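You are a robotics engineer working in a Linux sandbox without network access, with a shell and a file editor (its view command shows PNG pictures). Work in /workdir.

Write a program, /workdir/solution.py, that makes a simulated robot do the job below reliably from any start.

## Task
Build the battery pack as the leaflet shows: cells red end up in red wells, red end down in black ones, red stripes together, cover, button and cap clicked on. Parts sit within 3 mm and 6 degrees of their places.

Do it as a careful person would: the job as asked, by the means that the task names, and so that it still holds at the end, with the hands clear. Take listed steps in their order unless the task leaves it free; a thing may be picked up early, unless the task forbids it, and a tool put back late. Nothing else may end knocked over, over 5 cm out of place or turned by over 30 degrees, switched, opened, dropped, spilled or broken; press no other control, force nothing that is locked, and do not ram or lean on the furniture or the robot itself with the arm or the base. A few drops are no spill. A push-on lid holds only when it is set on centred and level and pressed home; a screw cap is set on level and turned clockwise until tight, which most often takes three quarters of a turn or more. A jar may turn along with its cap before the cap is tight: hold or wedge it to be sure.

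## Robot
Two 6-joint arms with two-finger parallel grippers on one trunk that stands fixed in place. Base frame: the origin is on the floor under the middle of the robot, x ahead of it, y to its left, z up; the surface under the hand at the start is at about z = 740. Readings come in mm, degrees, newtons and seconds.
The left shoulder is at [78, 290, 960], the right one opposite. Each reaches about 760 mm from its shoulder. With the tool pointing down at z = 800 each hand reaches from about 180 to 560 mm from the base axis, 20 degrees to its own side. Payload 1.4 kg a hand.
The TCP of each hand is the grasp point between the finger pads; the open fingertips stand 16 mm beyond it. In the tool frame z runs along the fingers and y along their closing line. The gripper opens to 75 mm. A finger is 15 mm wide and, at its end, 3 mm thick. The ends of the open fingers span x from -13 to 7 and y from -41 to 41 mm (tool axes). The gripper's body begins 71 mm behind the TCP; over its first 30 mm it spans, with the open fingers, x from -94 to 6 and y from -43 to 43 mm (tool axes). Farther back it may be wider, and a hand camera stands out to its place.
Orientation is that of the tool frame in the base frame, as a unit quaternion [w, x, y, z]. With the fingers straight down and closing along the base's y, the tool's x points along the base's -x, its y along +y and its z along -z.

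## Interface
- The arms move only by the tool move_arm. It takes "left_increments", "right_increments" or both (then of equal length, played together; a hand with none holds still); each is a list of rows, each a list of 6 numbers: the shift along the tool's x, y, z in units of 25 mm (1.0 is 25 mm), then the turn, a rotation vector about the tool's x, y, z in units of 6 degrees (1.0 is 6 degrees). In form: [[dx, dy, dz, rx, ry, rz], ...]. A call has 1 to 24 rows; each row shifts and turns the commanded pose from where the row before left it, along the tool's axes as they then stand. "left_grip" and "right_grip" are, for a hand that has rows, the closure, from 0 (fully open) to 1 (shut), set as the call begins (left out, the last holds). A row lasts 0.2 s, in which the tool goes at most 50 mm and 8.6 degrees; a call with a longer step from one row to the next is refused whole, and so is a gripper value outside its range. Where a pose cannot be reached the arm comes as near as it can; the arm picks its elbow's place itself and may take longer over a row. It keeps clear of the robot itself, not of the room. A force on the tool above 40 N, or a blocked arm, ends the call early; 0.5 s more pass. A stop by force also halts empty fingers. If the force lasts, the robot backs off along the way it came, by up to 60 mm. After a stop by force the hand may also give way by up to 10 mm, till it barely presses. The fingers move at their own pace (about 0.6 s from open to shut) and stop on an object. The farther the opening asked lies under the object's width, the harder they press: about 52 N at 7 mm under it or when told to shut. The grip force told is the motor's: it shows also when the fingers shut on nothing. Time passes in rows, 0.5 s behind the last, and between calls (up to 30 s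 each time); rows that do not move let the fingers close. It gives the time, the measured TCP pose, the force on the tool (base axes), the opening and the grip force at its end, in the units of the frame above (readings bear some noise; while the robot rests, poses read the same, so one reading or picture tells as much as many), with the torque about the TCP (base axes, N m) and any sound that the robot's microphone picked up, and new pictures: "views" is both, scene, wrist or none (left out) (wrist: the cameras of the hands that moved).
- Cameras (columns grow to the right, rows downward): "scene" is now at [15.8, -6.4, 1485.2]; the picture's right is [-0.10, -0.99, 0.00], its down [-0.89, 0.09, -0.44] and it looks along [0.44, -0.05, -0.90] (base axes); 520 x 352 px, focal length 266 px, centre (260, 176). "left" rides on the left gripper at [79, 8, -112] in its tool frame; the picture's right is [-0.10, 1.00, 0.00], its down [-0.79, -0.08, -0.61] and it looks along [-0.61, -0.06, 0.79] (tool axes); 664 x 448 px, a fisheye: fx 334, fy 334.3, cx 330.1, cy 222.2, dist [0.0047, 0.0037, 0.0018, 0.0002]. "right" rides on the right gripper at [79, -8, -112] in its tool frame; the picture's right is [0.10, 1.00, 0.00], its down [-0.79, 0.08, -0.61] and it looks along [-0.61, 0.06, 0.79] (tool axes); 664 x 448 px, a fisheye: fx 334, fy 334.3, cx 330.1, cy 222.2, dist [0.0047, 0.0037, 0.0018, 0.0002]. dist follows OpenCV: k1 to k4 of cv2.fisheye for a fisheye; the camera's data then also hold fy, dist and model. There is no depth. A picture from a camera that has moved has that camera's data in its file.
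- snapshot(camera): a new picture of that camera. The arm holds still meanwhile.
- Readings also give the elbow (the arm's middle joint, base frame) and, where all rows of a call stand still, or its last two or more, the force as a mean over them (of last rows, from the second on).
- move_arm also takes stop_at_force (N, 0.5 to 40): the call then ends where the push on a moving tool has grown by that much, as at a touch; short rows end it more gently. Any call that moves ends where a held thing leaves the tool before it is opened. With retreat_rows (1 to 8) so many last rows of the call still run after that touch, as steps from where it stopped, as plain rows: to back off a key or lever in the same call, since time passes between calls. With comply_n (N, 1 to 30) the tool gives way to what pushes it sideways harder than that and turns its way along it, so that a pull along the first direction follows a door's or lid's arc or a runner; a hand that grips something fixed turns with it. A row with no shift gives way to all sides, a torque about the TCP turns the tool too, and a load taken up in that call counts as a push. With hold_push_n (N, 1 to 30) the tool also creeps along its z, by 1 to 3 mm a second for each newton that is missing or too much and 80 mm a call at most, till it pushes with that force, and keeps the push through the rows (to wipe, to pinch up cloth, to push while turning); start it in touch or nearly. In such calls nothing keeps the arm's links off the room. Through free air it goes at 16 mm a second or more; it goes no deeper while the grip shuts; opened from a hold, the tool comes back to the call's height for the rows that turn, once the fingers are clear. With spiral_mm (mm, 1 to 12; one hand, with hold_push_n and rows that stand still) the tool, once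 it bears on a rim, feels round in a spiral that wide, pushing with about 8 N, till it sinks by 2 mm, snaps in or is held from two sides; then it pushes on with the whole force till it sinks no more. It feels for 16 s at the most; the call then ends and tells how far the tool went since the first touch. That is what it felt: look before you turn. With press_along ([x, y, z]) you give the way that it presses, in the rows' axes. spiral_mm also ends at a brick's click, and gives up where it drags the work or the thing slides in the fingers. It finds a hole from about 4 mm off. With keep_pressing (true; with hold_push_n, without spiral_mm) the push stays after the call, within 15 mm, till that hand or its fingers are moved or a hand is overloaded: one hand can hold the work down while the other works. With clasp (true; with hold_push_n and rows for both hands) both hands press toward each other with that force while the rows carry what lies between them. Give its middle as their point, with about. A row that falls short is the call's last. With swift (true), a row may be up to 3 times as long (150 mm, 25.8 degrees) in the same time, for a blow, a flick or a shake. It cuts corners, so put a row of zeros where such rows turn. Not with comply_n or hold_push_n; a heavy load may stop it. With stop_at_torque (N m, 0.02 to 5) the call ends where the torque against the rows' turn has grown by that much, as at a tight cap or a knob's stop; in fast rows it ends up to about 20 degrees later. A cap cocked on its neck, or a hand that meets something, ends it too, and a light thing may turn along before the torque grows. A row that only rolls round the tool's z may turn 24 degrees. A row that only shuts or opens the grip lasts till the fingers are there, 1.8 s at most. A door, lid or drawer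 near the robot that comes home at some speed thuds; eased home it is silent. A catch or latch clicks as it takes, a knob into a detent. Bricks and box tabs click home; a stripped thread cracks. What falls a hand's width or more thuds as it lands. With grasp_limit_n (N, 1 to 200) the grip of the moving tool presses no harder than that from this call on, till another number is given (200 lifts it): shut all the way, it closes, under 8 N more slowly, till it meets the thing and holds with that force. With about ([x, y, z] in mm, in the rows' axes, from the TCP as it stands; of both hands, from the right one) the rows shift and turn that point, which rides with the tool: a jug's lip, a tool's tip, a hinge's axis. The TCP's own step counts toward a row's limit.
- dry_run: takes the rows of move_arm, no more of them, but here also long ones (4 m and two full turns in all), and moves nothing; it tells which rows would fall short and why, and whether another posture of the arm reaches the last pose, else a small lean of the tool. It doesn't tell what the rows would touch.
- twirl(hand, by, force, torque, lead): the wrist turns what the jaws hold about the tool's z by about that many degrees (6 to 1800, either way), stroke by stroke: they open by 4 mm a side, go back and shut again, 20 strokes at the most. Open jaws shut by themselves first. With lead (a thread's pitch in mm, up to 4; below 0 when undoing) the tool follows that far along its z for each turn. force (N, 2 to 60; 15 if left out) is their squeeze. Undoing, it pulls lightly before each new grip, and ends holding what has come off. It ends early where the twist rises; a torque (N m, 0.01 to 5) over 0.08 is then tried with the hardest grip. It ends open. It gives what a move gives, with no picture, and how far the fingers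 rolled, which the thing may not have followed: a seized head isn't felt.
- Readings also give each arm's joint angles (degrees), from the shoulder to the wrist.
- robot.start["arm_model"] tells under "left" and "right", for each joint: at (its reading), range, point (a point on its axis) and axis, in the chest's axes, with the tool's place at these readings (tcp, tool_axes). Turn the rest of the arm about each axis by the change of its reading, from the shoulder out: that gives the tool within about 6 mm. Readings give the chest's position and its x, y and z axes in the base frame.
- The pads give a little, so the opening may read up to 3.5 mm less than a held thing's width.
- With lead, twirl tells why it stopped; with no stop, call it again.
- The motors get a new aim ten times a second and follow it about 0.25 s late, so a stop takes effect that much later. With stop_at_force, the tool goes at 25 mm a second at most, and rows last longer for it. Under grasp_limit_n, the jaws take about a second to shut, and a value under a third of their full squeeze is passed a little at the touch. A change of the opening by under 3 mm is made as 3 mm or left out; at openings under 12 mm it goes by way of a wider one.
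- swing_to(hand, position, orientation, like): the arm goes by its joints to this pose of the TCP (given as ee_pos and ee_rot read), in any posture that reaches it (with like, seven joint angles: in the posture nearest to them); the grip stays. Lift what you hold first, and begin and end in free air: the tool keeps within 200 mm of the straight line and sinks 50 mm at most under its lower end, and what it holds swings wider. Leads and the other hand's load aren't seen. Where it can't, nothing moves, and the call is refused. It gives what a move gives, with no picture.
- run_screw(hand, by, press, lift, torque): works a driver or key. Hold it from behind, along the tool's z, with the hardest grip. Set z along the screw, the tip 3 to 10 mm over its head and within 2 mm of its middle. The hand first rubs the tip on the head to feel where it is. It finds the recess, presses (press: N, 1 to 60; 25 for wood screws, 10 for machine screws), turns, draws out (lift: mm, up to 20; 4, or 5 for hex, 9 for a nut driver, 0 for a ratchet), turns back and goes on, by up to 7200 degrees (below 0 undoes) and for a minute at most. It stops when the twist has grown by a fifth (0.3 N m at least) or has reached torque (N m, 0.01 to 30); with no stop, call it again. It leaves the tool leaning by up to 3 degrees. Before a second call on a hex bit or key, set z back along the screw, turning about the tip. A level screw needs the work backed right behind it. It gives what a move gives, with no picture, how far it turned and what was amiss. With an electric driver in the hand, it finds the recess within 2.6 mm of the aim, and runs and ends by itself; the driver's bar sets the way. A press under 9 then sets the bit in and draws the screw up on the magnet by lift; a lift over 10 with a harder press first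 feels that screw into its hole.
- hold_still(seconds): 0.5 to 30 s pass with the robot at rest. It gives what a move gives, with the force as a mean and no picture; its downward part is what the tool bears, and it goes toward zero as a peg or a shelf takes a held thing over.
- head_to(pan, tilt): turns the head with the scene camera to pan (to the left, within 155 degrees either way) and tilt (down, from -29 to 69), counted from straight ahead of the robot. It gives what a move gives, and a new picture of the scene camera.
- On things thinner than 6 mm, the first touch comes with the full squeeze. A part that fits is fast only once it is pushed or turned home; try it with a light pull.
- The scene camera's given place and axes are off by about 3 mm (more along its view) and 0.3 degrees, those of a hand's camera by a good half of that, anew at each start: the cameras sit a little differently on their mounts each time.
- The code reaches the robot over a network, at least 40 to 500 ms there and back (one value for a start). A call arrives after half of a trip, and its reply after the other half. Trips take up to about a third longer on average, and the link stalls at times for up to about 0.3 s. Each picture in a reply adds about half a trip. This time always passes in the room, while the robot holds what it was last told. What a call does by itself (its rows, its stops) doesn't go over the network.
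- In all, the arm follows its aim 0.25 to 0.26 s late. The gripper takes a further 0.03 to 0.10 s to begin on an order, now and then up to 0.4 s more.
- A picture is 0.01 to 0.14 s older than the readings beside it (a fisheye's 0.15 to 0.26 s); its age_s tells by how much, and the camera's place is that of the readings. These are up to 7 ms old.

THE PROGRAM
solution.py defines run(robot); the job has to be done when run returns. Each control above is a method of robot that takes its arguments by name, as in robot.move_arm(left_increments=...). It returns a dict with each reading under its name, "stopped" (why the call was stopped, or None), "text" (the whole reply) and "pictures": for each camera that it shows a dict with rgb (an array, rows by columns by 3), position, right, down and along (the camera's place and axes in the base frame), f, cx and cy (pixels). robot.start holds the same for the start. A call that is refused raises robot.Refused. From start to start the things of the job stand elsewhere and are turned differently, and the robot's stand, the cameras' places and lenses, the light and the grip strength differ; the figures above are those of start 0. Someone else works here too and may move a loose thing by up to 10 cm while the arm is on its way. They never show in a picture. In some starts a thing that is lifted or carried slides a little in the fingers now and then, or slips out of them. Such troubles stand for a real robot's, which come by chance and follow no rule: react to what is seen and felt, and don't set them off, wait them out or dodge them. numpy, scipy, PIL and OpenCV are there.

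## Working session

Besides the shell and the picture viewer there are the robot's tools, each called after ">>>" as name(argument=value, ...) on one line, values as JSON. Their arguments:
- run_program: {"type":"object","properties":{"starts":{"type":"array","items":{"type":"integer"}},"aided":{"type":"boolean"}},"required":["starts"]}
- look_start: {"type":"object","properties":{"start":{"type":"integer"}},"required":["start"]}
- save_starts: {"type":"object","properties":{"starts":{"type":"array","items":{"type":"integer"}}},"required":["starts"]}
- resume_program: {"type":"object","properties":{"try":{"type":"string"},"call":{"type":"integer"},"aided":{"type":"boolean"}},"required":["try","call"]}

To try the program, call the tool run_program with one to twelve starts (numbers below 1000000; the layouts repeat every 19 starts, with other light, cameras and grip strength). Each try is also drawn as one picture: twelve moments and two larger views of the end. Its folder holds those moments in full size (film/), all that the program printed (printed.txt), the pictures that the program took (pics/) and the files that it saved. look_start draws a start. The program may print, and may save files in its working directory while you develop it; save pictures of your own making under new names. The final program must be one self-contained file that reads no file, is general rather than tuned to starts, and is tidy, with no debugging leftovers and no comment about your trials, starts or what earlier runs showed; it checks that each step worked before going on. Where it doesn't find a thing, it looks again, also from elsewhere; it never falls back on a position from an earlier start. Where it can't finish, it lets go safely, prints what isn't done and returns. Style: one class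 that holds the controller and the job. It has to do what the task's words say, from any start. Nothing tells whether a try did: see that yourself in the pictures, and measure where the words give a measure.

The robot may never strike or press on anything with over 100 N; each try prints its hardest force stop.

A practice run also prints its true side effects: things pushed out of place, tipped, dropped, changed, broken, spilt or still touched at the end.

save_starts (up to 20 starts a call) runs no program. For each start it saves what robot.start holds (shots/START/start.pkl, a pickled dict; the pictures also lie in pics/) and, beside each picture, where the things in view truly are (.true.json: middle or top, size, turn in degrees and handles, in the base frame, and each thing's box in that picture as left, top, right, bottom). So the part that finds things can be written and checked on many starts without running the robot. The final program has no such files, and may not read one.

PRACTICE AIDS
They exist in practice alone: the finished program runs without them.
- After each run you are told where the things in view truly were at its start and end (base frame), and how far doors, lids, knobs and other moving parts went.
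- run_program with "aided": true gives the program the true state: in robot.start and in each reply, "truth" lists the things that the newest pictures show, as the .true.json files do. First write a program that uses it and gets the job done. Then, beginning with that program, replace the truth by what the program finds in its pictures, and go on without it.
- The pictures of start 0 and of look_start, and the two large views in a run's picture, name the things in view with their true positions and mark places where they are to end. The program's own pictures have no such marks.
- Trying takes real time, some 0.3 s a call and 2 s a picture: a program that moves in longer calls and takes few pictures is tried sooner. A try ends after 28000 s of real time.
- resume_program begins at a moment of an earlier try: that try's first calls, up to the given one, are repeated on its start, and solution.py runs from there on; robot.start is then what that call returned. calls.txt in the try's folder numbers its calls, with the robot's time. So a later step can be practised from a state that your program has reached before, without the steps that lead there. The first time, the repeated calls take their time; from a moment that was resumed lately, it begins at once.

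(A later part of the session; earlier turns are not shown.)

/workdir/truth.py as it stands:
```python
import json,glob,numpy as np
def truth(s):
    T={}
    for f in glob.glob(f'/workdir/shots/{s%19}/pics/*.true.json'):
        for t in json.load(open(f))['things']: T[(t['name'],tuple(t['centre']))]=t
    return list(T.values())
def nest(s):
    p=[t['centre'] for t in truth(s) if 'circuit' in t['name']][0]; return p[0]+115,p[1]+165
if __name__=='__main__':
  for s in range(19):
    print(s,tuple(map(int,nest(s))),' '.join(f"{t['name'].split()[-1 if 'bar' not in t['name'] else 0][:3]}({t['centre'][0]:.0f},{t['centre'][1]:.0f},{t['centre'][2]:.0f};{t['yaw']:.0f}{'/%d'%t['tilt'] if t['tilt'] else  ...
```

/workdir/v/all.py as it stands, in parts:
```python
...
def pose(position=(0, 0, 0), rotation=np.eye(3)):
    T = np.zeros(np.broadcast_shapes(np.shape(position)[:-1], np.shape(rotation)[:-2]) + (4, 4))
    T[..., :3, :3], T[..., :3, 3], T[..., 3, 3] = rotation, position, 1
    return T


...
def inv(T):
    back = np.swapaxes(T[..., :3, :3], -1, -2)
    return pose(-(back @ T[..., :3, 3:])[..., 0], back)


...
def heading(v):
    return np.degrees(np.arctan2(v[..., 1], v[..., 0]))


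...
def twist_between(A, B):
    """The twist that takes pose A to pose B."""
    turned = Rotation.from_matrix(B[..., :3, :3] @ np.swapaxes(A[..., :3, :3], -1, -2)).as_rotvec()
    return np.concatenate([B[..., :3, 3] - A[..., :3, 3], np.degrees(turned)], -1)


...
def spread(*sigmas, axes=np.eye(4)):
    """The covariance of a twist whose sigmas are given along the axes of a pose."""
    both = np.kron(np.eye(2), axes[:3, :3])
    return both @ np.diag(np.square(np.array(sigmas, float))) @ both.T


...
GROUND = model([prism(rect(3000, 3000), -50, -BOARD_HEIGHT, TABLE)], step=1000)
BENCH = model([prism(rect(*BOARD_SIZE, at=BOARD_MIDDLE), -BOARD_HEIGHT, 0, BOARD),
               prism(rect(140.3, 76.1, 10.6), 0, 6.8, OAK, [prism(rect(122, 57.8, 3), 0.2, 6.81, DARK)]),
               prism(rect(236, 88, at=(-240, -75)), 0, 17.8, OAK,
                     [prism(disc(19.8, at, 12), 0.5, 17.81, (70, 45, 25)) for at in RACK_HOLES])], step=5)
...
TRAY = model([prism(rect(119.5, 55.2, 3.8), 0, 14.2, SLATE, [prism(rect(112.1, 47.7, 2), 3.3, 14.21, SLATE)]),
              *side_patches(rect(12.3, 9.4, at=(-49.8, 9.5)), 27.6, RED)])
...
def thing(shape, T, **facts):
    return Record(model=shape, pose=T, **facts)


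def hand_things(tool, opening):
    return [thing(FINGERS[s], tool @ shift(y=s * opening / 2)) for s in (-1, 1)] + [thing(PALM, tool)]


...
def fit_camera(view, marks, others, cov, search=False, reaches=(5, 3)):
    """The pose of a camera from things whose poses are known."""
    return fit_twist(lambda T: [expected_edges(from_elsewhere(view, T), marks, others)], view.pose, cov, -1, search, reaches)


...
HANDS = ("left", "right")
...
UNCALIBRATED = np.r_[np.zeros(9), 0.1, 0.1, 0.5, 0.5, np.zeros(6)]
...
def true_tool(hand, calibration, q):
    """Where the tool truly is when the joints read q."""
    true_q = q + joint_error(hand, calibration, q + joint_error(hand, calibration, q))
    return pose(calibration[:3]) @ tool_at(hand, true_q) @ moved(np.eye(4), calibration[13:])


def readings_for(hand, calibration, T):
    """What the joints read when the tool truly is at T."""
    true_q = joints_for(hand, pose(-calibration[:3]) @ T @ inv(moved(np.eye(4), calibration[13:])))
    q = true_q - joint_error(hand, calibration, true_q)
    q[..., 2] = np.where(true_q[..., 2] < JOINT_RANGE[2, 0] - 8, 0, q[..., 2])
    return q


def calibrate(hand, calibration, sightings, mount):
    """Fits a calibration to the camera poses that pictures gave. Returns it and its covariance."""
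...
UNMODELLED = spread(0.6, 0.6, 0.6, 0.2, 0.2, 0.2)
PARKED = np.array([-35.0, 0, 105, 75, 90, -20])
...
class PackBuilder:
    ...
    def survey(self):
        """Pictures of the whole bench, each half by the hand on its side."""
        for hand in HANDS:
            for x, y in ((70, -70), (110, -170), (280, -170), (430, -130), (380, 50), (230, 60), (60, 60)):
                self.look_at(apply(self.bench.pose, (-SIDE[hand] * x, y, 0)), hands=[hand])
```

View /workdir/v/a.png

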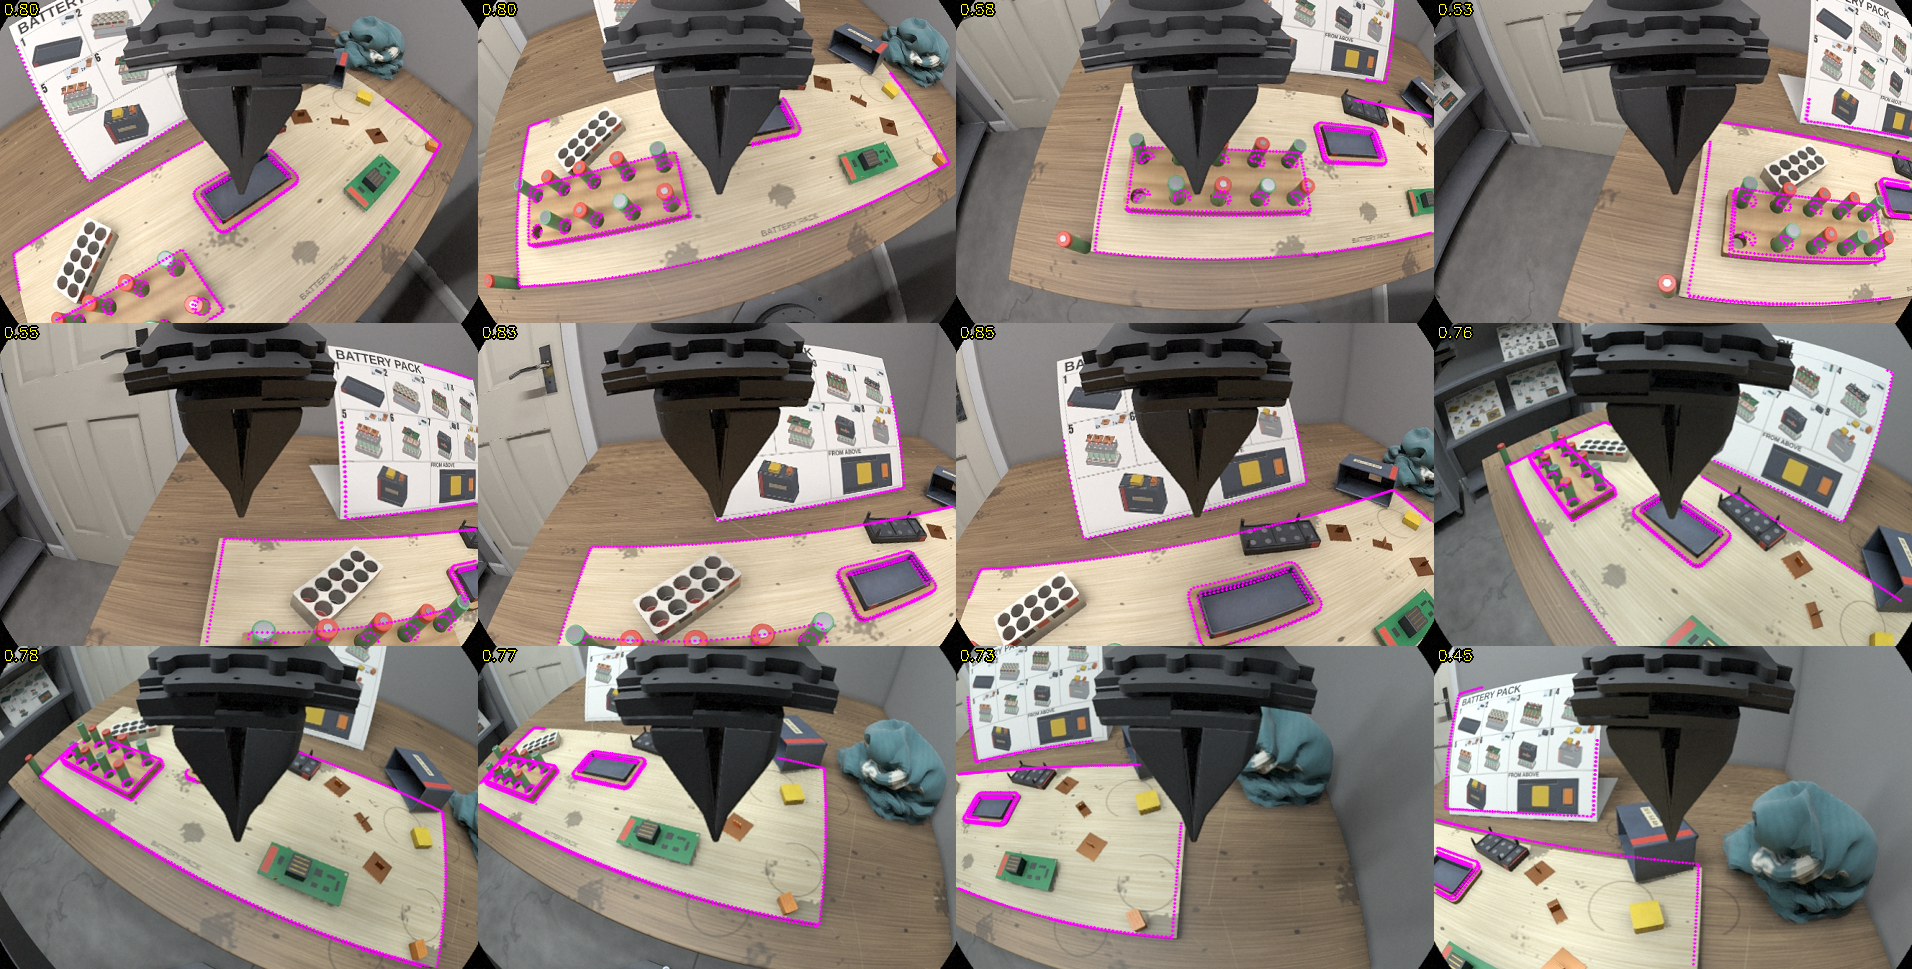

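```bash
cd /workdir && cat > cal.py <<'E'
from lib import *
from scipy.optimize import least_squares
np.set_printoptions(suppress=True,precision=2,linewidth=200)
def load(run):
    D=pickle.load(open(f'runs/{run}/survey.pkl','rb')); b=D['bench']; s=int(run.split('start')[1])
    print(run,'bench err',b[:3,3]-[*nest(s),752],heading(b[:3,0]).round(2))
    bench=thing(BENCH,b); oth=[thing(GROUND,b),thing(TRAY,b)]
    for v in D['V']:
        v.blockers=hand_things(v.tool,v.opening)
        f=max([fit_camera(v,[bench],oth,spread(4,4,4,1,1,1),se,(8,5,3,3)) for se in(0,1)],key=lambda f:f.support); v.f=f; v.d=twist_between(v.pose,f.pose)
    return D
for run in sys.argv[1:]:
    D=load(run)
    for h in HANDS:
        V=[v for v in D['V'] if v.hand==h]; mount=D['arms'][h][1]
        S=[Record(q=v.q,camera=v.f.pose,weight=np.linalg.inv(np.linalg.inv(v.f.information+1e-6*np.eye(6))+UNMODELLED)) for v in V]
        c=UNCALIBRATED
        for _ in range(3): c,cov=calibrate(h,c,S,mount)
        print(h,c[:13]); pq=PARKED
        for v in V:
            Tc=v.f.pose@inv(mount); dq=readings_for(h,c,Tc)-v.q
            print('  sup %.2f>%.2f'%(v.support,v.f.support),'res',twist_between(true_tool(h,c,v.q)@mount,v.f.pose).round(1),'sd',np.sqrt(np.diag(v.f.cov)).round(1)[:3],'dq',dq.round(1),'dir',np.sign(v.q-pq).astype(int),'q',v.q.round().astype(int)); pq=v.q
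E
python cal.py 008_start2 008_start1
```

```text
008_start2 bench err [ 0.76 -3.15 -1.89] -89.96
left [11.98 -4.73 -4.21 -0.04 -0.65  0.12  2.39  0.38 -1.08  0.03  0.09  0.59  0.52]
  sup 0.80>0.80 res [-0.8  0.4 -0.3  0.4 -0.1  0.1] sd [0.8 0.5 0.6] dq [-0.  -0.3  0.7 -0.4  0.4  0.1] dir [ 1  1 -1  1 -1  1] q [21 48 46 84 90 -9]
  sup 0.80>0.80 res [ 0.7 -0.6 -0.2  0.3  0.  -0.2] sd [0.8 0.5 0.5] dq [ 0.1  0.3 -0.4  0.2  0.3  0. ] dir [-1 -1  1 -1 -1  1] q [17 36 72 79 88  8]
  sup 0.58>0.80 res [ 1.6  0.1  0.4 -0.3  0.1 -0. ] sd [1.2 0.8 0.7] dq [ 0.   0.5 -0.7  0.4 -0.3 -0.1] dir [-1 -1  1 -1  1 -1] q [-11  34  76  78  90  -4]
  sup 0.53>0.77 res [ 0.4 -0.2  0.  -0.6 -0.1 -0.1] sd [0.6 0.7 0.9] dq [ 0.   0.2 -0.3  0.3 -0.6 -0.1] dir [-1  1 -1 -1 -1 -1] q [-31  40  63  75  90 -13]
  sup 0.55>0.73 res [-0.5  0.6  0.5 -0.2 -0.2  0. ] sd [0.5 0.8 0.7] dq [-0.2 -0.2  0.1 -0.  -0.3 -0. ] dir [ 1  1  1 -1 -1  1] q [-19  40  64  53  86  -8]
  sup 0.83>0.83 res [-0.3  0.7 -0.2 -0.1 -0.2 -0. ] sd [0.5 0.7 0.4] dq [-0.1 -0.2  0.3 -0.3 -0.2 -0.1] dir [ 1 -1  1 -1  1  1] q [-2 36 72 49 89  0]
  sup 0.85>0.85 res [-1.   0.1 -1.4  0.3 -0.3  0. ] sd [0.6 0.3 0.7] dq [ 0.1 -0.5  1.  -0.8  0.4 -0. ] dir [ 1  1 -1  1  1  1] q [18 41 62 54 93 10]
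right [-4.23 -1.1  -4.58 -0.96 -1.18 -0.41 -0.58 -1.63 -1.74  0.1   0.04  0.43  0.53]
  sup 0.76>0.76 res [-1.1  0.4 -0.8 -0.4 -0.2 -0. ] sd [0.9 0.5 0.8] dq [ 0.2 -0.4  1.1 -0.5  0.5  0.1] dir [ 1  1 -1  1 -1  1] q [39 55 32 81 90  0]
  sup 0.78>0.79 res [-0.   0.6 -1.5 -0.6 -0.1 -0.2] sd [0.7 1.  0.7] dq [ 0.1  0.3 -0.   0.1  0.5  0.3] dir [ 1 -1  1  1  1  1] q [42 47 51 85 91 22]
  sup 0.77>0.77 res [ 0.3  0.9  0.1 -0.2  0.3  0.1] sd [1.  0.8 1. ] dq [ 0.2  0.3 -0.3  0.3  0.1  0.1] dir [-1 -1  1 -1  1 -1] q [21 22 89 70 91 12]
  sup 0.73>0.86 res [ 0.5  1.3  1.   0.4 -0.1 -0. ] sd [0.8 0.6 1.2] dq [ 0.1  0.  -0.3  0.2 -0.4  0.1] dir [-1  1 -1  1  1 -1] q [-4 28 81 72 92  0]
  sup 0.45>0.80 res [ 0.5 -1.4  0.8  0.7 -0.3  0.1] sd [1.4 1.4 0.9] dq [-0.3 -0.1 -0.  -0.1 -0.7 -0.1] dir [ 1  1 -1 -1  1  1] q [ 4 36 71 54 92  4]
  sup 0.79>0.84 res [-0.3 -0.4  0.8  0.2 -0.3  0.1] sd [0.7 0.6 0.4] dq [-0.  -0.5  0.6 -0.5 -0.1 -0.1] dir [ 1  1 -1  1  1  1] q [20 46 53 62 95 12]
  sup 0.72>0.71 res [-0.3 -1.  -1.2 -0.2 -0.3  0.2] sd [0.5 0.4 0.5] dq [ 0.  -0.4  1.  -0.8  0.2 -0.3] dir [ 1  1  1 -1  1  1] q [ 38  50  53  50 102  20]
008_start1 bench err [ 0.04 -2.77 -1.22] -89.79
left [-14.25  -3.27  -8.66   0.27  -0.75  -1.87  -1.41   1.58   2.85   0.02   0.09   0.6    0.6 ]
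  sup 0.79>0.80 res [ 0.2  0.  -0.6  0.1 -0.1 -0. ] sd [0.7 0.4 0.4] dq [ 0.   0.   0.1 -0.1  0.1 -0. ] dir [ 1  1 -1  1 -1  1] q [33 36 71 82 88 15]
  sup 0.77>0.77 res [ 0.2 -0.   0.2  0.3 -0.   0.1] sd [0.7 0.5 0.5] dq [-0.   0.1 -0.1  0.2  0.2  0.1] dir [ 1 -1  1 -1 -1 -1] q [ 36  16 102  75  86  11]
  sup 0.77>0.78 res [ 0.4  1.   0.5 -0.3  0.  -0.2] sd [1.2 0.9 0.7] dq [-0.1  0.1 -0.2  0.2 -0.2 -0.4] dir [-1 -1  1 -1  1 -1] q [ -5   5 116  73  88  -4]
  sup 0.81>0.81 res [ 1.4  1.  -1.2 -0.4 -0.1 -0.2] sd [0.7 0.7 0.8] dq [ 0.   0.4 -0.4  0.  -0.4 -0.2] dir [-1  1 -1  1  1 -1] q [-34  25  90  79  91 -16]
  sup 0.76>0.78 res [-4.4 -3.   2.1  0.4 -0.5  0.4] sd [0.9 1.  0.7] dq [ 0.1 -1.8  2.3 -1.1  0.2  0.6] dir [ 1  1 -1  1 -1  1] q [-16  42  60  82  89 -10]
  sup 0.83>0.85 res [-0.8  0.5 -0.3 -0.  -0.2  0. ] sd [1.2 0.9 0.4] dq [-0.1 -0.4  0.6 -0.4 -0.  -0. ] dir [ 1 -1  1 -1 -1  1] q [ 4 41 63 80 89 -1]
  sup 0.81>0.81 res [-1.2 -0.6 -1.1  0.  -0.2  0. ] sd [0.9 0.4 0.7] dq [ 0.2 -0.3  0.6 -0.5  0.2  0.2] dir [ 1 -1  1 -1  1  1] q [27 34 73 66 91 11]
right [-11.24  -3.77  -5.05  -0.37  -0.27  -1.68  -1.49  -1.     0.22   0.02   0.1    0.72   0.68]
  sup 0.77>0.78 res [-1.4  0.3 -2.3 -0.3 -0.3 -0.1] sd [0.8 0.5 0.7] dq [ 0.2 -0.2  0.7 -0.6  0.4  0.2] dir [ 1  1 -1 -1 -1  1] q [46 31 75 72 90 22]
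  sup 0.78>0.79 res [-1.1  0.8 -2.3 -0.5 -0.3 -0.1] sd [0.8 0.7 0.6] dq [ 0.2  0.1  0.4 -0.3  0.5  0.4] dir [ 1 -1  1  1 -1 -1] q [49 29 84 80 87 20]
  sup 0.78>0.80 res [-0.7 -0.2 -0.2  0.2 -0.1 -0. ] sd [1.2 0.6 0.8] dq [-0.  -0.2  0.2 -0.2 -0.2 -0. ] dir [-1 -1  1 -1  1 -1] q [ 19   6 114  74  89   7]
  sup 0.86>0.87 res [-0.9 -1.3 -2.2  0.7 -0.6  0.2] sd [1.  0.7 1.2] dq [-0.3 -0.2  0.5 -0.7 -0.8 -0.6] dir [-1  1 -1  1  1 -1] q [-18  16 102  76  92  -6]
  sup 0.74>0.75 res [ 1.4 -2.7 -1.4  0.7 -0.3  0.1] sd [1.9 2.  1.6] dq [-0.4  0.3 -0.3 -0.2 -0.7 -0.5] dir [ 1  1 -1  1 -1  1] q [-3 36 69 78 92 -1]
  sup 0.72>0.73 res [ 1.1  1.   4.9 -0.5  0.4 -0.3] sd [1.1 0.7 0.5] dq [ 0.1  0.9 -2.5  2.1  0.4  0.3] dir [ 1  1 -1  1 -1  1] q [17 43 57 83 91  8]
  sup 0.77>0.78 res [-0.6 -0.2 -1.6 -0.  -0.2  0.1] sd [0.7 0.4 0.5] dq [ 0.1 -0.4  1.  -0.8  0.1 -0.1] dir [ 1  1 -1 -1  1  1] q [38 46 52 75 94 19]
```

```bash
cd /workdir; ls; wc -l src/*.py dev/*.py; cat build.sh
```

```text
004_start12_V.pkl
004_start12_W.pkl
004_start5_V.pkl
004_start5_W.pkl
W.pkl
__pycache__
ba.py
build.sh
cal.py
crop.py
dev
dims.json
dims.py
em.py
explib.py
fing.py
joint.py
kin.py
leaf.py
lib.py
m.py
meas.py
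pics
rect.py
runs
shots
solution.py
src
st.py
start0
t.py
top.py
tri.py
truth.py
v
   90 src/a_geom.py
  122 src/b_solid.py
   73 src/c_parts.py
  205 src/d_vision.py
  103 src/e_arm.py
   59 src/f_find.py
  118 src/g_paths.py
  186 src/k_robot.py
   17 dev/survey.py
  973 total
#!/bin/bash
# usage: build.sh [dev files...]  -> solution.py
cd /workdir; cat src/*.py "$@" > solution.py; python -m py_compile solution.py && wc -l solution.py
```

```bash
cd /workdir; cat src/a_geom.py src/b_solid.py src/c_parts.py
```

```text
"""Builds the battery pack of the leaflet with two arms and their hand cameras.

Every part is a small solid model. Pictures are matched to these models by colour and by edges, which gives
the true pose of the hand, of the part to take, of the part in the fingers and of the pack built so far.
A planner picks the hand, the grasp and any stops on the way for a new grip; after each placing a picture
tells whether the part sits. Lengths are in mm, angles in degrees, poses are 4 x 4 matrices in the base frame.
"""
from functools import lru_cache
from types import SimpleNamespace as Record

import cv2
import numpy as np
from scipy.spatial.transform import Rotation

# ---------------------------------------------------------------- poses (single, or arrays of them)

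UP = np.array([0.0, 0.0, 1.0])


def pose(position=(0, 0, 0), rotation=np.eye(3)):
    T = np.zeros(np.broadcast_shapes(np.shape(position)[:-1], np.shape(rotation)[:-2]) + (4, 4))
    T[..., :3, :3], T[..., :3, 3], T[..., 3, 3] = rotation, position, 1
    return T


def shift(x=0.0, y=0.0, z=0.0):
    return pose(np.stack(np.broadcast_arrays(x, y, z), -1))


def turn(axis, angle):
    i, j = {"x": (1, 2), "y": (2, 0), "z": (0, 1)}[axis]
    T = pose(np.zeros(np.shape(angle) + (3,)))
    T[..., i, i] = T[..., j, j] = np.cos(np.radians(angle))
    T[..., j, i] = np.sin(np.radians(angle))
    T[..., i, j] = -T[..., j, i]
    return T


def inv(T):
    back = np.swapaxes(T[..., :3, :3], -1, -2)
    return pose(-(back @ T[..., :3, 3:])[..., 0], back)


def apply(T, points):
    points = np.asarray(points, float)
    return points @ np.swapaxes(T[..., :3, :3], -1, -2) + (T[..., None, :3, 3] if points.ndim > 1 else T[..., :3, 3])


def length(v):
    return np.linalg.norm(v, axis=-1)


def unit(v):
    return v / (length(v)[..., None] + 1e-12)


def angle_between(a, b):
    return np.degrees(np.arccos(np.clip((unit(a) * unit(b)).sum(-1), -1, 1)))


def heading(v):
    return np.degrees(np.arctan2(v[..., 1], v[..., 0]))


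def moved(T, twist):
    """T shifted by a twist's first three numbers and turned about its own origin by the rest, in base axes."""
    twist = np.asarray(twist, float)
    turned = Rotation.from_rotvec(np.radians(twist[..., 3:])).as_matrix() @ T[..., :3, :3]
    return pose(T[..., :3, 3] + twist[..., :3], turned)


def twist_between(A, B):
    """The twist that takes pose A to pose B."""
    turned = Rotation.from_matrix(B[..., :3, :3] @ np.swapaxes(A[..., :3, :3], -1, -2)).as_rotvec()
    return np.concatenate([B[..., :3, 3] - A[..., :3, 3], np.degrees(turned)], -1)


def line_between(A, B, step, turn_step=6.0):
    """Poses from just after A to B, evenly spaced."""
    twist = twist_between(A, B)
    count = int(np.ceil(max(length(twist[:3]) / step, length(twist[3:]) / turn_step, 1e-6)))
    return moved(A, np.outer(np.arange(1, count + 1) / count, twist))


def spread(*sigmas, axes=np.eye(4)):
    """The covariance of a twist whose sigmas are given along the axes of a pose."""
    both = np.kron(np.eye(2), axes[:3, :3])
    return both @ np.diag(np.square(np.array(sigmas, float))) @ both.T


# ---------------------------------------------------------------- solid models

def rect(long, wide, radius=0.0, at=(0, 0)):
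    """A rectangle's outline, anticlockwise, with rounded corners if a radius is given."""
    angles = np.radians([0, 22.5, 45, 67.5, 90] if radius else [0])
    return np.array([(at[0] + sx * (long / 2 - radius) + radius * np.cos(a + k * np.pi / 2),
                      at[1] + sy * (wide / 2 - radius) + radius * np.sin(a + k * np.pi / 2))
                     for k, (sx, sy) in enumerate([(1, 1), (-1, 1), (-1, -1), (1, -1)]) for a in angles])


def disc(diameter, at=(0, 0), sides=20):
    angles = np.arange(sides) * 2 * np.pi / sides
    return np.c_[np.cos(angles), np.sin(angles)] * diameter / (1 + np.cos(np.pi / sides)) + at


def loft(low, high, colour, holes=(), shiny=False):
    """The convex solid between two outlines of equally many points, less its convex holes."""
    n, corners = len(low), np.vstack([low, high])
    middle = corners.mean(0)
    low_next, high_next = np.roll(low, -1, 0), np.roll(high, -1, 0)
    normals = np.vstack([np.cross(high_next - low, high - low_next),
                         np.cross(low - middle, low_next - middle).sum(0),
                         np.cross(high - middle, high_next - middle).sum(0)])
    on_face = np.vstack([low, low[0], high[0]])
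    normals = unit(normals) * np.sign(((on_face - middle) * normals).sum(1))[:, None]
    side = np.arange(n)
    return Record(normals=normals, offsets=(corners @ normals.T).max(0), corners=corners, middle=middle,
                  radius=np.linalg.norm(corners - middle, axis=1).max(), colour=np.array(colour, float),
                  holes=holes, shiny=shiny, painted=False,
                  starts=np.vstack([low, high, low]), ends=np.vstack([low_next, high_next, high]),
                  faces=np.c_[np.r_[side, side, side], np.r_[[n] * n, [n + 1] * n, (side - 1) % n]])


def prism(outline, z0, z1, colour, holes=(), shiny=False, frame=np.eye(4)):
    low, high = (apply(frame, np.c_[outline, np.full(len(outline), z)]) for z in (z0, z1))
    return loft(low, high, colour, holes, shiny)


def patch(outline, z, colour, shiny=False, frame=np.eye(4)):
    """A mark painted on a face."""
    mark = prism(outline, z - 0.05, z + 0.05, colour, shiny=shiny, frame=frame)
    top = slice(len(outline), 2 * len(outline))
    mark.starts, mark.ends, mark.faces, mark.painted = mark.starts[top], mark.ends[top], mark.faces[top], True
    return mark


def side_patches(outline, half_width, colour):
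    """The same mark on both long sides; the outline is given in x and z."""
    return [patch(outline * [1, s], half_width, colour, frame=turn("x", 90 * s)) for s in (1, -1)]


def model(solids, step=2.0, **facts):
    """A rigid thing made of solids, with points strung along all their edges."""
    columns = []
    for solid in solids:
        for piece in (solid, *solid.holes):
            along = piece.ends - piece.starts
            counts = np.ceil(np.linalg.norm(along, axis=1) / step - 0.377).astype(int)
            edge = np.repeat(np.arange(len(counts)), counts)
            share = np.concatenate([(np.arange(n) + 0.5) / max(n, 1) for n in counts])
            columns.append((piece.starts[edge] + along[edge] * share[:, None], unit(along)[edge],
                            piece.normals[piece.faces[edge]], np.full(len(edge), piece is not solid)))
    points, tangents, normals, hollow = (np.concatenate(c) for c in zip(*columns))
    corners = np.vstack([s.corners for s in solids])
    low, high = corners.min(0), corners.max(0)
    return Record(solids=solids, points=points, tangents=tangents, normals=normals, hollow=hollow,
                  corners=corners, low=low, high=high, middle=(low + high) / 2,
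                  radius=np.linalg.norm(high - low) / 2, **facts)


def near_ray(origin, rays, middle, radius):
    way = middle - origin
    reach = way @ way - radius ** 2
    return np.flatnonzero(rays @ way > np.sqrt(reach)) if reach > 0 else np.arange(len(rays))


def crossing(solid, origin, rays):
    """Where rays enter and leave a convex solid, and by which faces."""
    slope = rays @ solid.normals.T
    slope[slope == 0] = 1e-12
    t = (solid.offsets - solid.normals @ origin) / slope
    entering, leaving = np.where(slope < 0, t, -np.inf), np.where(slope > 0, t, np.inf)
    face_in, face_out, rows = entering.argmax(1), leaving.argmin(1), np.arange(len(rays))
    return entering[rows, face_in], leaving[rows, face_out], face_in, face_out


def cast(things, origin, rays, favoured=0):
    """What the rays meet first: its distance, index among the things, shaded colour and shine.

    The first so many things are favoured: they show even where they sink a little into the others.
    """
    n = len(rays)
    hit = Record(depth=np.full(n, np.inf), thing=np.full(n, -1), colour=np.full((n, 3), 90.0),
                 shiny=np.zeros(n, bool))
    for index, thing in enumerate(things):
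        near = near_ray(origin, rays, apply(thing.pose, thing.model.middle), thing.model.radius)
        if not len(near):
            continue
        start, local = apply(inv(thing.pose), origin), rays[near] @ thing.pose[:3, :3]
        slack = 4.0 * (index >= favoured) * (hit.thing >= 0) * (hit.thing < favoured)
        for solid in thing.model.solids:
            k = near_ray(start, local, solid.middle, solid.radius)
            if not len(k):
                continue
            t, end, face, _ = crossing(solid, start, local[k])
            keep = (t < end) & (t > 0) & (t < hit.depth[near[k]])
            k, t, end = k[keep], t[keep], end[keep]
            normal, colour = solid.normals[face[keep]], np.tile(solid.colour, (len(k), 1))
            for hole in solid.holes:
                h = near_ray(start, local[k], hole.middle, hole.radius)
                t0, t1, _, face = crossing(hole, start, local[k[h]])
                inside = (t0 <= t[h] + 0.5) & (t[h] < t1) & (t0 < t1)
                h = h[inside]
                t[h], normal[h], colour[h] = t1[inside], -hole.normals[face[inside]], hole.colour
            keep = (t < end) & (t < hit.depth[near[k]] - slack[near[k]])
            k = near[k[keep]]
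            light = 0.6 + 0.4 * np.clip(normal[keep] @ thing.pose[2, :3], -0.3, 1)
            hit.depth[k], hit.thing[k], hit.shiny[k] = t[keep], index, solid.shiny
            hit.colour[k] = colour[keep] * light[:, None]
    return hit


# ---------------------------------------------------------------- the things on the bench
# A part's frame has its origin in the middle of its foot and x along the pack, with the red end at -x.

BOARD, TABLE, OAK, PAPER = (215, 195, 150), (120, 90, 62), (190, 135, 80), (225, 218, 200)
SLATE, BLACK, WHITE, WELL, DARK = (70, 75, 88), (48, 48, 50), (215, 208, 195), (120, 105, 100), (15, 15, 15)
RED, GREEN, LACQUER, STRIPE, TEAL = (205, 65, 55), (60, 140, 75), (45, 130, 65), (235, 90, 75), (50, 90, 90)
COPPER, YELLOW, ORANGE, STEEL, LABEL = (150, 80, 40), (205, 165, 35), (235, 125, 45), (150, 150, 150), (200, 175, 115)

BOARD_SIZE, BOARD_MIDDLE, BOARD_HEIGHT = (800, 290), (0, -30), 12
RACK_HOLES = [(-240 + 50 * i, -75 + 27 * j) for i in range(-2, 3) for j in (-1, 1)]
PITCH = 21.5
WELLS = [(PITCH * i, PITCH * j / 2, i % 2 == 0) for j in (1, -1) for i in range(-2, 3)]  # x, y, whether it is red
PINS = ((-32.2, -21), (52.5, 21))

GROUND = model([prism(rect(3000, 3000), -50, -BOARD_HEIGHT, TABLE)], step=1000)
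BENCH = model([prism(rect(*BOARD_SIZE, at=BOARD_MIDDLE), -BOARD_HEIGHT, 0, BOARD),
               prism(rect(140.3, 76.1, 10.6), 0, 6.8, OAK, [prism(rect(122, 57.8, 3), 0.2, 6.81, DARK)]),
               prism(rect(236, 88, at=(-240, -75)), 0, 17.8, OAK,
                     [prism(disc(19.8, at, 12), 0.5, 17.81, (70, 45, 25)) for at in RACK_HOLES])], step=5)
LEAFLET = model([prism(rect(297, 420, at=(148.5, 0)), -3, 0, PAPER, frame=turn("y", -60))], step=8)
CLOTH = model([loft(np.c_[disc(210, sides=10), np.zeros(10)], np.c_[disc(130, sides=10), np.full(10, 70)], TEAL)], step=20)
TRAY = model([prism(rect(119.5, 55.2, 3.8), 0, 14.2, SLATE, [prism(rect(112.1, 47.7, 2), 3.3, 14.21, SLATE)]),
              *side_patches(rect(12.3, 9.4, at=(-49.8, 9.5)), 27.6, RED)])
CRADLE = model([prism(rect(112.3, 48.1, 4), 0, 24.6, WHITE,
                      [prism(disc(18.3, (x, y)), 3, 24.61, WELL) for x, y, _ in WELLS]),
                *(mark for x, _, red in WELLS[:5]
                  for mark in side_patches(rect(16, 8.5, at=(x, 20.2)), 24.05, RED if red else BLACK))])
CELL = model([prism(disc(18), 0, 58, GREEN), prism(disc(18), 58, 65, RED), patch(disc(7.2, sides=12), 65, STEEL, True),
              patch(disc(14, sides=12), 0, STEEL, True, turn("x", 180))], step=1.3)
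CARRIER = model([prism(rect(112, 47.6, 3.3), 0, 10.7, BLACK),
                 prism(rect(107, 42.3), 10.7, 13.3, BLACK, [prism(rect(104, 39.3), 10.6, 13.31, BLACK)]),
                 patch(rect(2, 35.6, at=(-55, 0)), 13.3, RED), *side_patches(rect(12.3, 10.6, at=(-46, 5.4)), 23.8, RED),
                 *(patch(disc(8.5, (x, y), 12), 10.7, STEEL) for x, y, _ in WELLS),
                 *(prism(disc(5.2, (x, s * y), 8), 10.7, 24.7, BLACK) for x, y in PINS for s in (-1, 1)),
                 *(prism(disc(3, at, 6), 24.7, 28.7, BLACK) for at in PINS)])
NARROW_BAR, WIDE_BAR = (model([prism(rect(size, 36.4), 0, 0.6, COPPER, shiny=True),
                               prism(rect(13.7, 1.2), 0.6, 12.6, COPPER, shiny=True)], step=1.3) for size in (16.1, 37.5))
CIRCUIT = model([prism(rect(111.8, 48.9), 0, 1.2, LACQUER, [prism(disc(3.8, at, 10), -0.01, 1.21, DARK) for at in PINS]),
                 prism(rect(25.3, 25.4, at=(-11, 0)), 1.2, 17.4, BLACK), patch(rect(10.2, 38.3, at=(-48.8, 0)), 1.2, STRIPE),
                 *(patch(rect(20.2, 1.8, at=(-11, y)), 17.4, LABEL) for y in (-9, -3, 3, 9)),
                 *(prism(rect(a, b, at=(x, y)), 1.2, 1.7, BLACK) for a, b, x, y in (
                     (6, 12, -35, 4), (10, 10, 16, 8), (8, 6, 16, -10), (8, 6, 32, -9), (12, 4, 34, 9), (4, 14, 45, 0)))])
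COVER = model([prism(rect(120.1, 57, 4), 0, 79, SLATE, [prism(rect(116, 53), -0.01, 79.01, DARK)]),
               prism(rect(120, 56.8), 79, 81, SLATE, [prism(rect(29, 29, at=(-11, 0)), 78.99, 81.01, DARK)]),
               *(prism(rect(77.4, 5.8, at=(-17.1, y)), 81, 85.6, BLACK) for y in (-23, 23)),
               prism(rect(21.6, 30.9, 3, (42.4, 0)), 81, 86, BLACK, [prism(rect(17.1, 24.7, 1, (42.4, 0)), 80.9, 86.01, BLACK)]),
               *side_patches(rect(12.3, 78.2, at=(-50.1, 39.1)), 28.5, RED),
               *side_patches(rect(62, 15.3, at=(8, 41.6)), 28.5, LABEL)])
CAP = model([prism(rect(34, 34, 3.3), 0, 12.7, YELLOW)], step=1.3)
BUTTON = model([prism(rect(16.1, 23.9, 2.2), 0, 15.5, ORANGE)], step=1.0)

# The hand, in the tool frame. A finger's sections: z, front and back in x, thickness.
FINGER_SECTIONS = ((15.1, 6.2, -5.9, 2.7), (-11.4, 6.1, -25.8, 7.5), (-50.5, 6.2, -48.1, 23.6), (-66, 6.2, -56, 23.6))


def finger(side):
    cuts = [np.array([(front, 0, z), (front, side * thick, z), (back, side * thick, z), (back, 0, z)])
            for z, front, back, thick in FINGER_SECTIONS]
    return model([loft(a, b, BLACK) for a, b in zip(cuts, cuts[1:])], step=1.0)


FINGERS = {side: finger(side) for side in (-1, 1)}
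PALM = model([prism(rect(110, 140, at=(-44, 0)), -130, -61, BLACK)], step=100)


def thing(shape, T, **facts):
    return Record(model=shape, pose=T, **facts)


def hand_things(tool, opening):
    return [thing(FINGERS[s], tool @ shift(y=s * opening / 2)) for s in (-1, 1)] + [thing(PALM, tool)]
```

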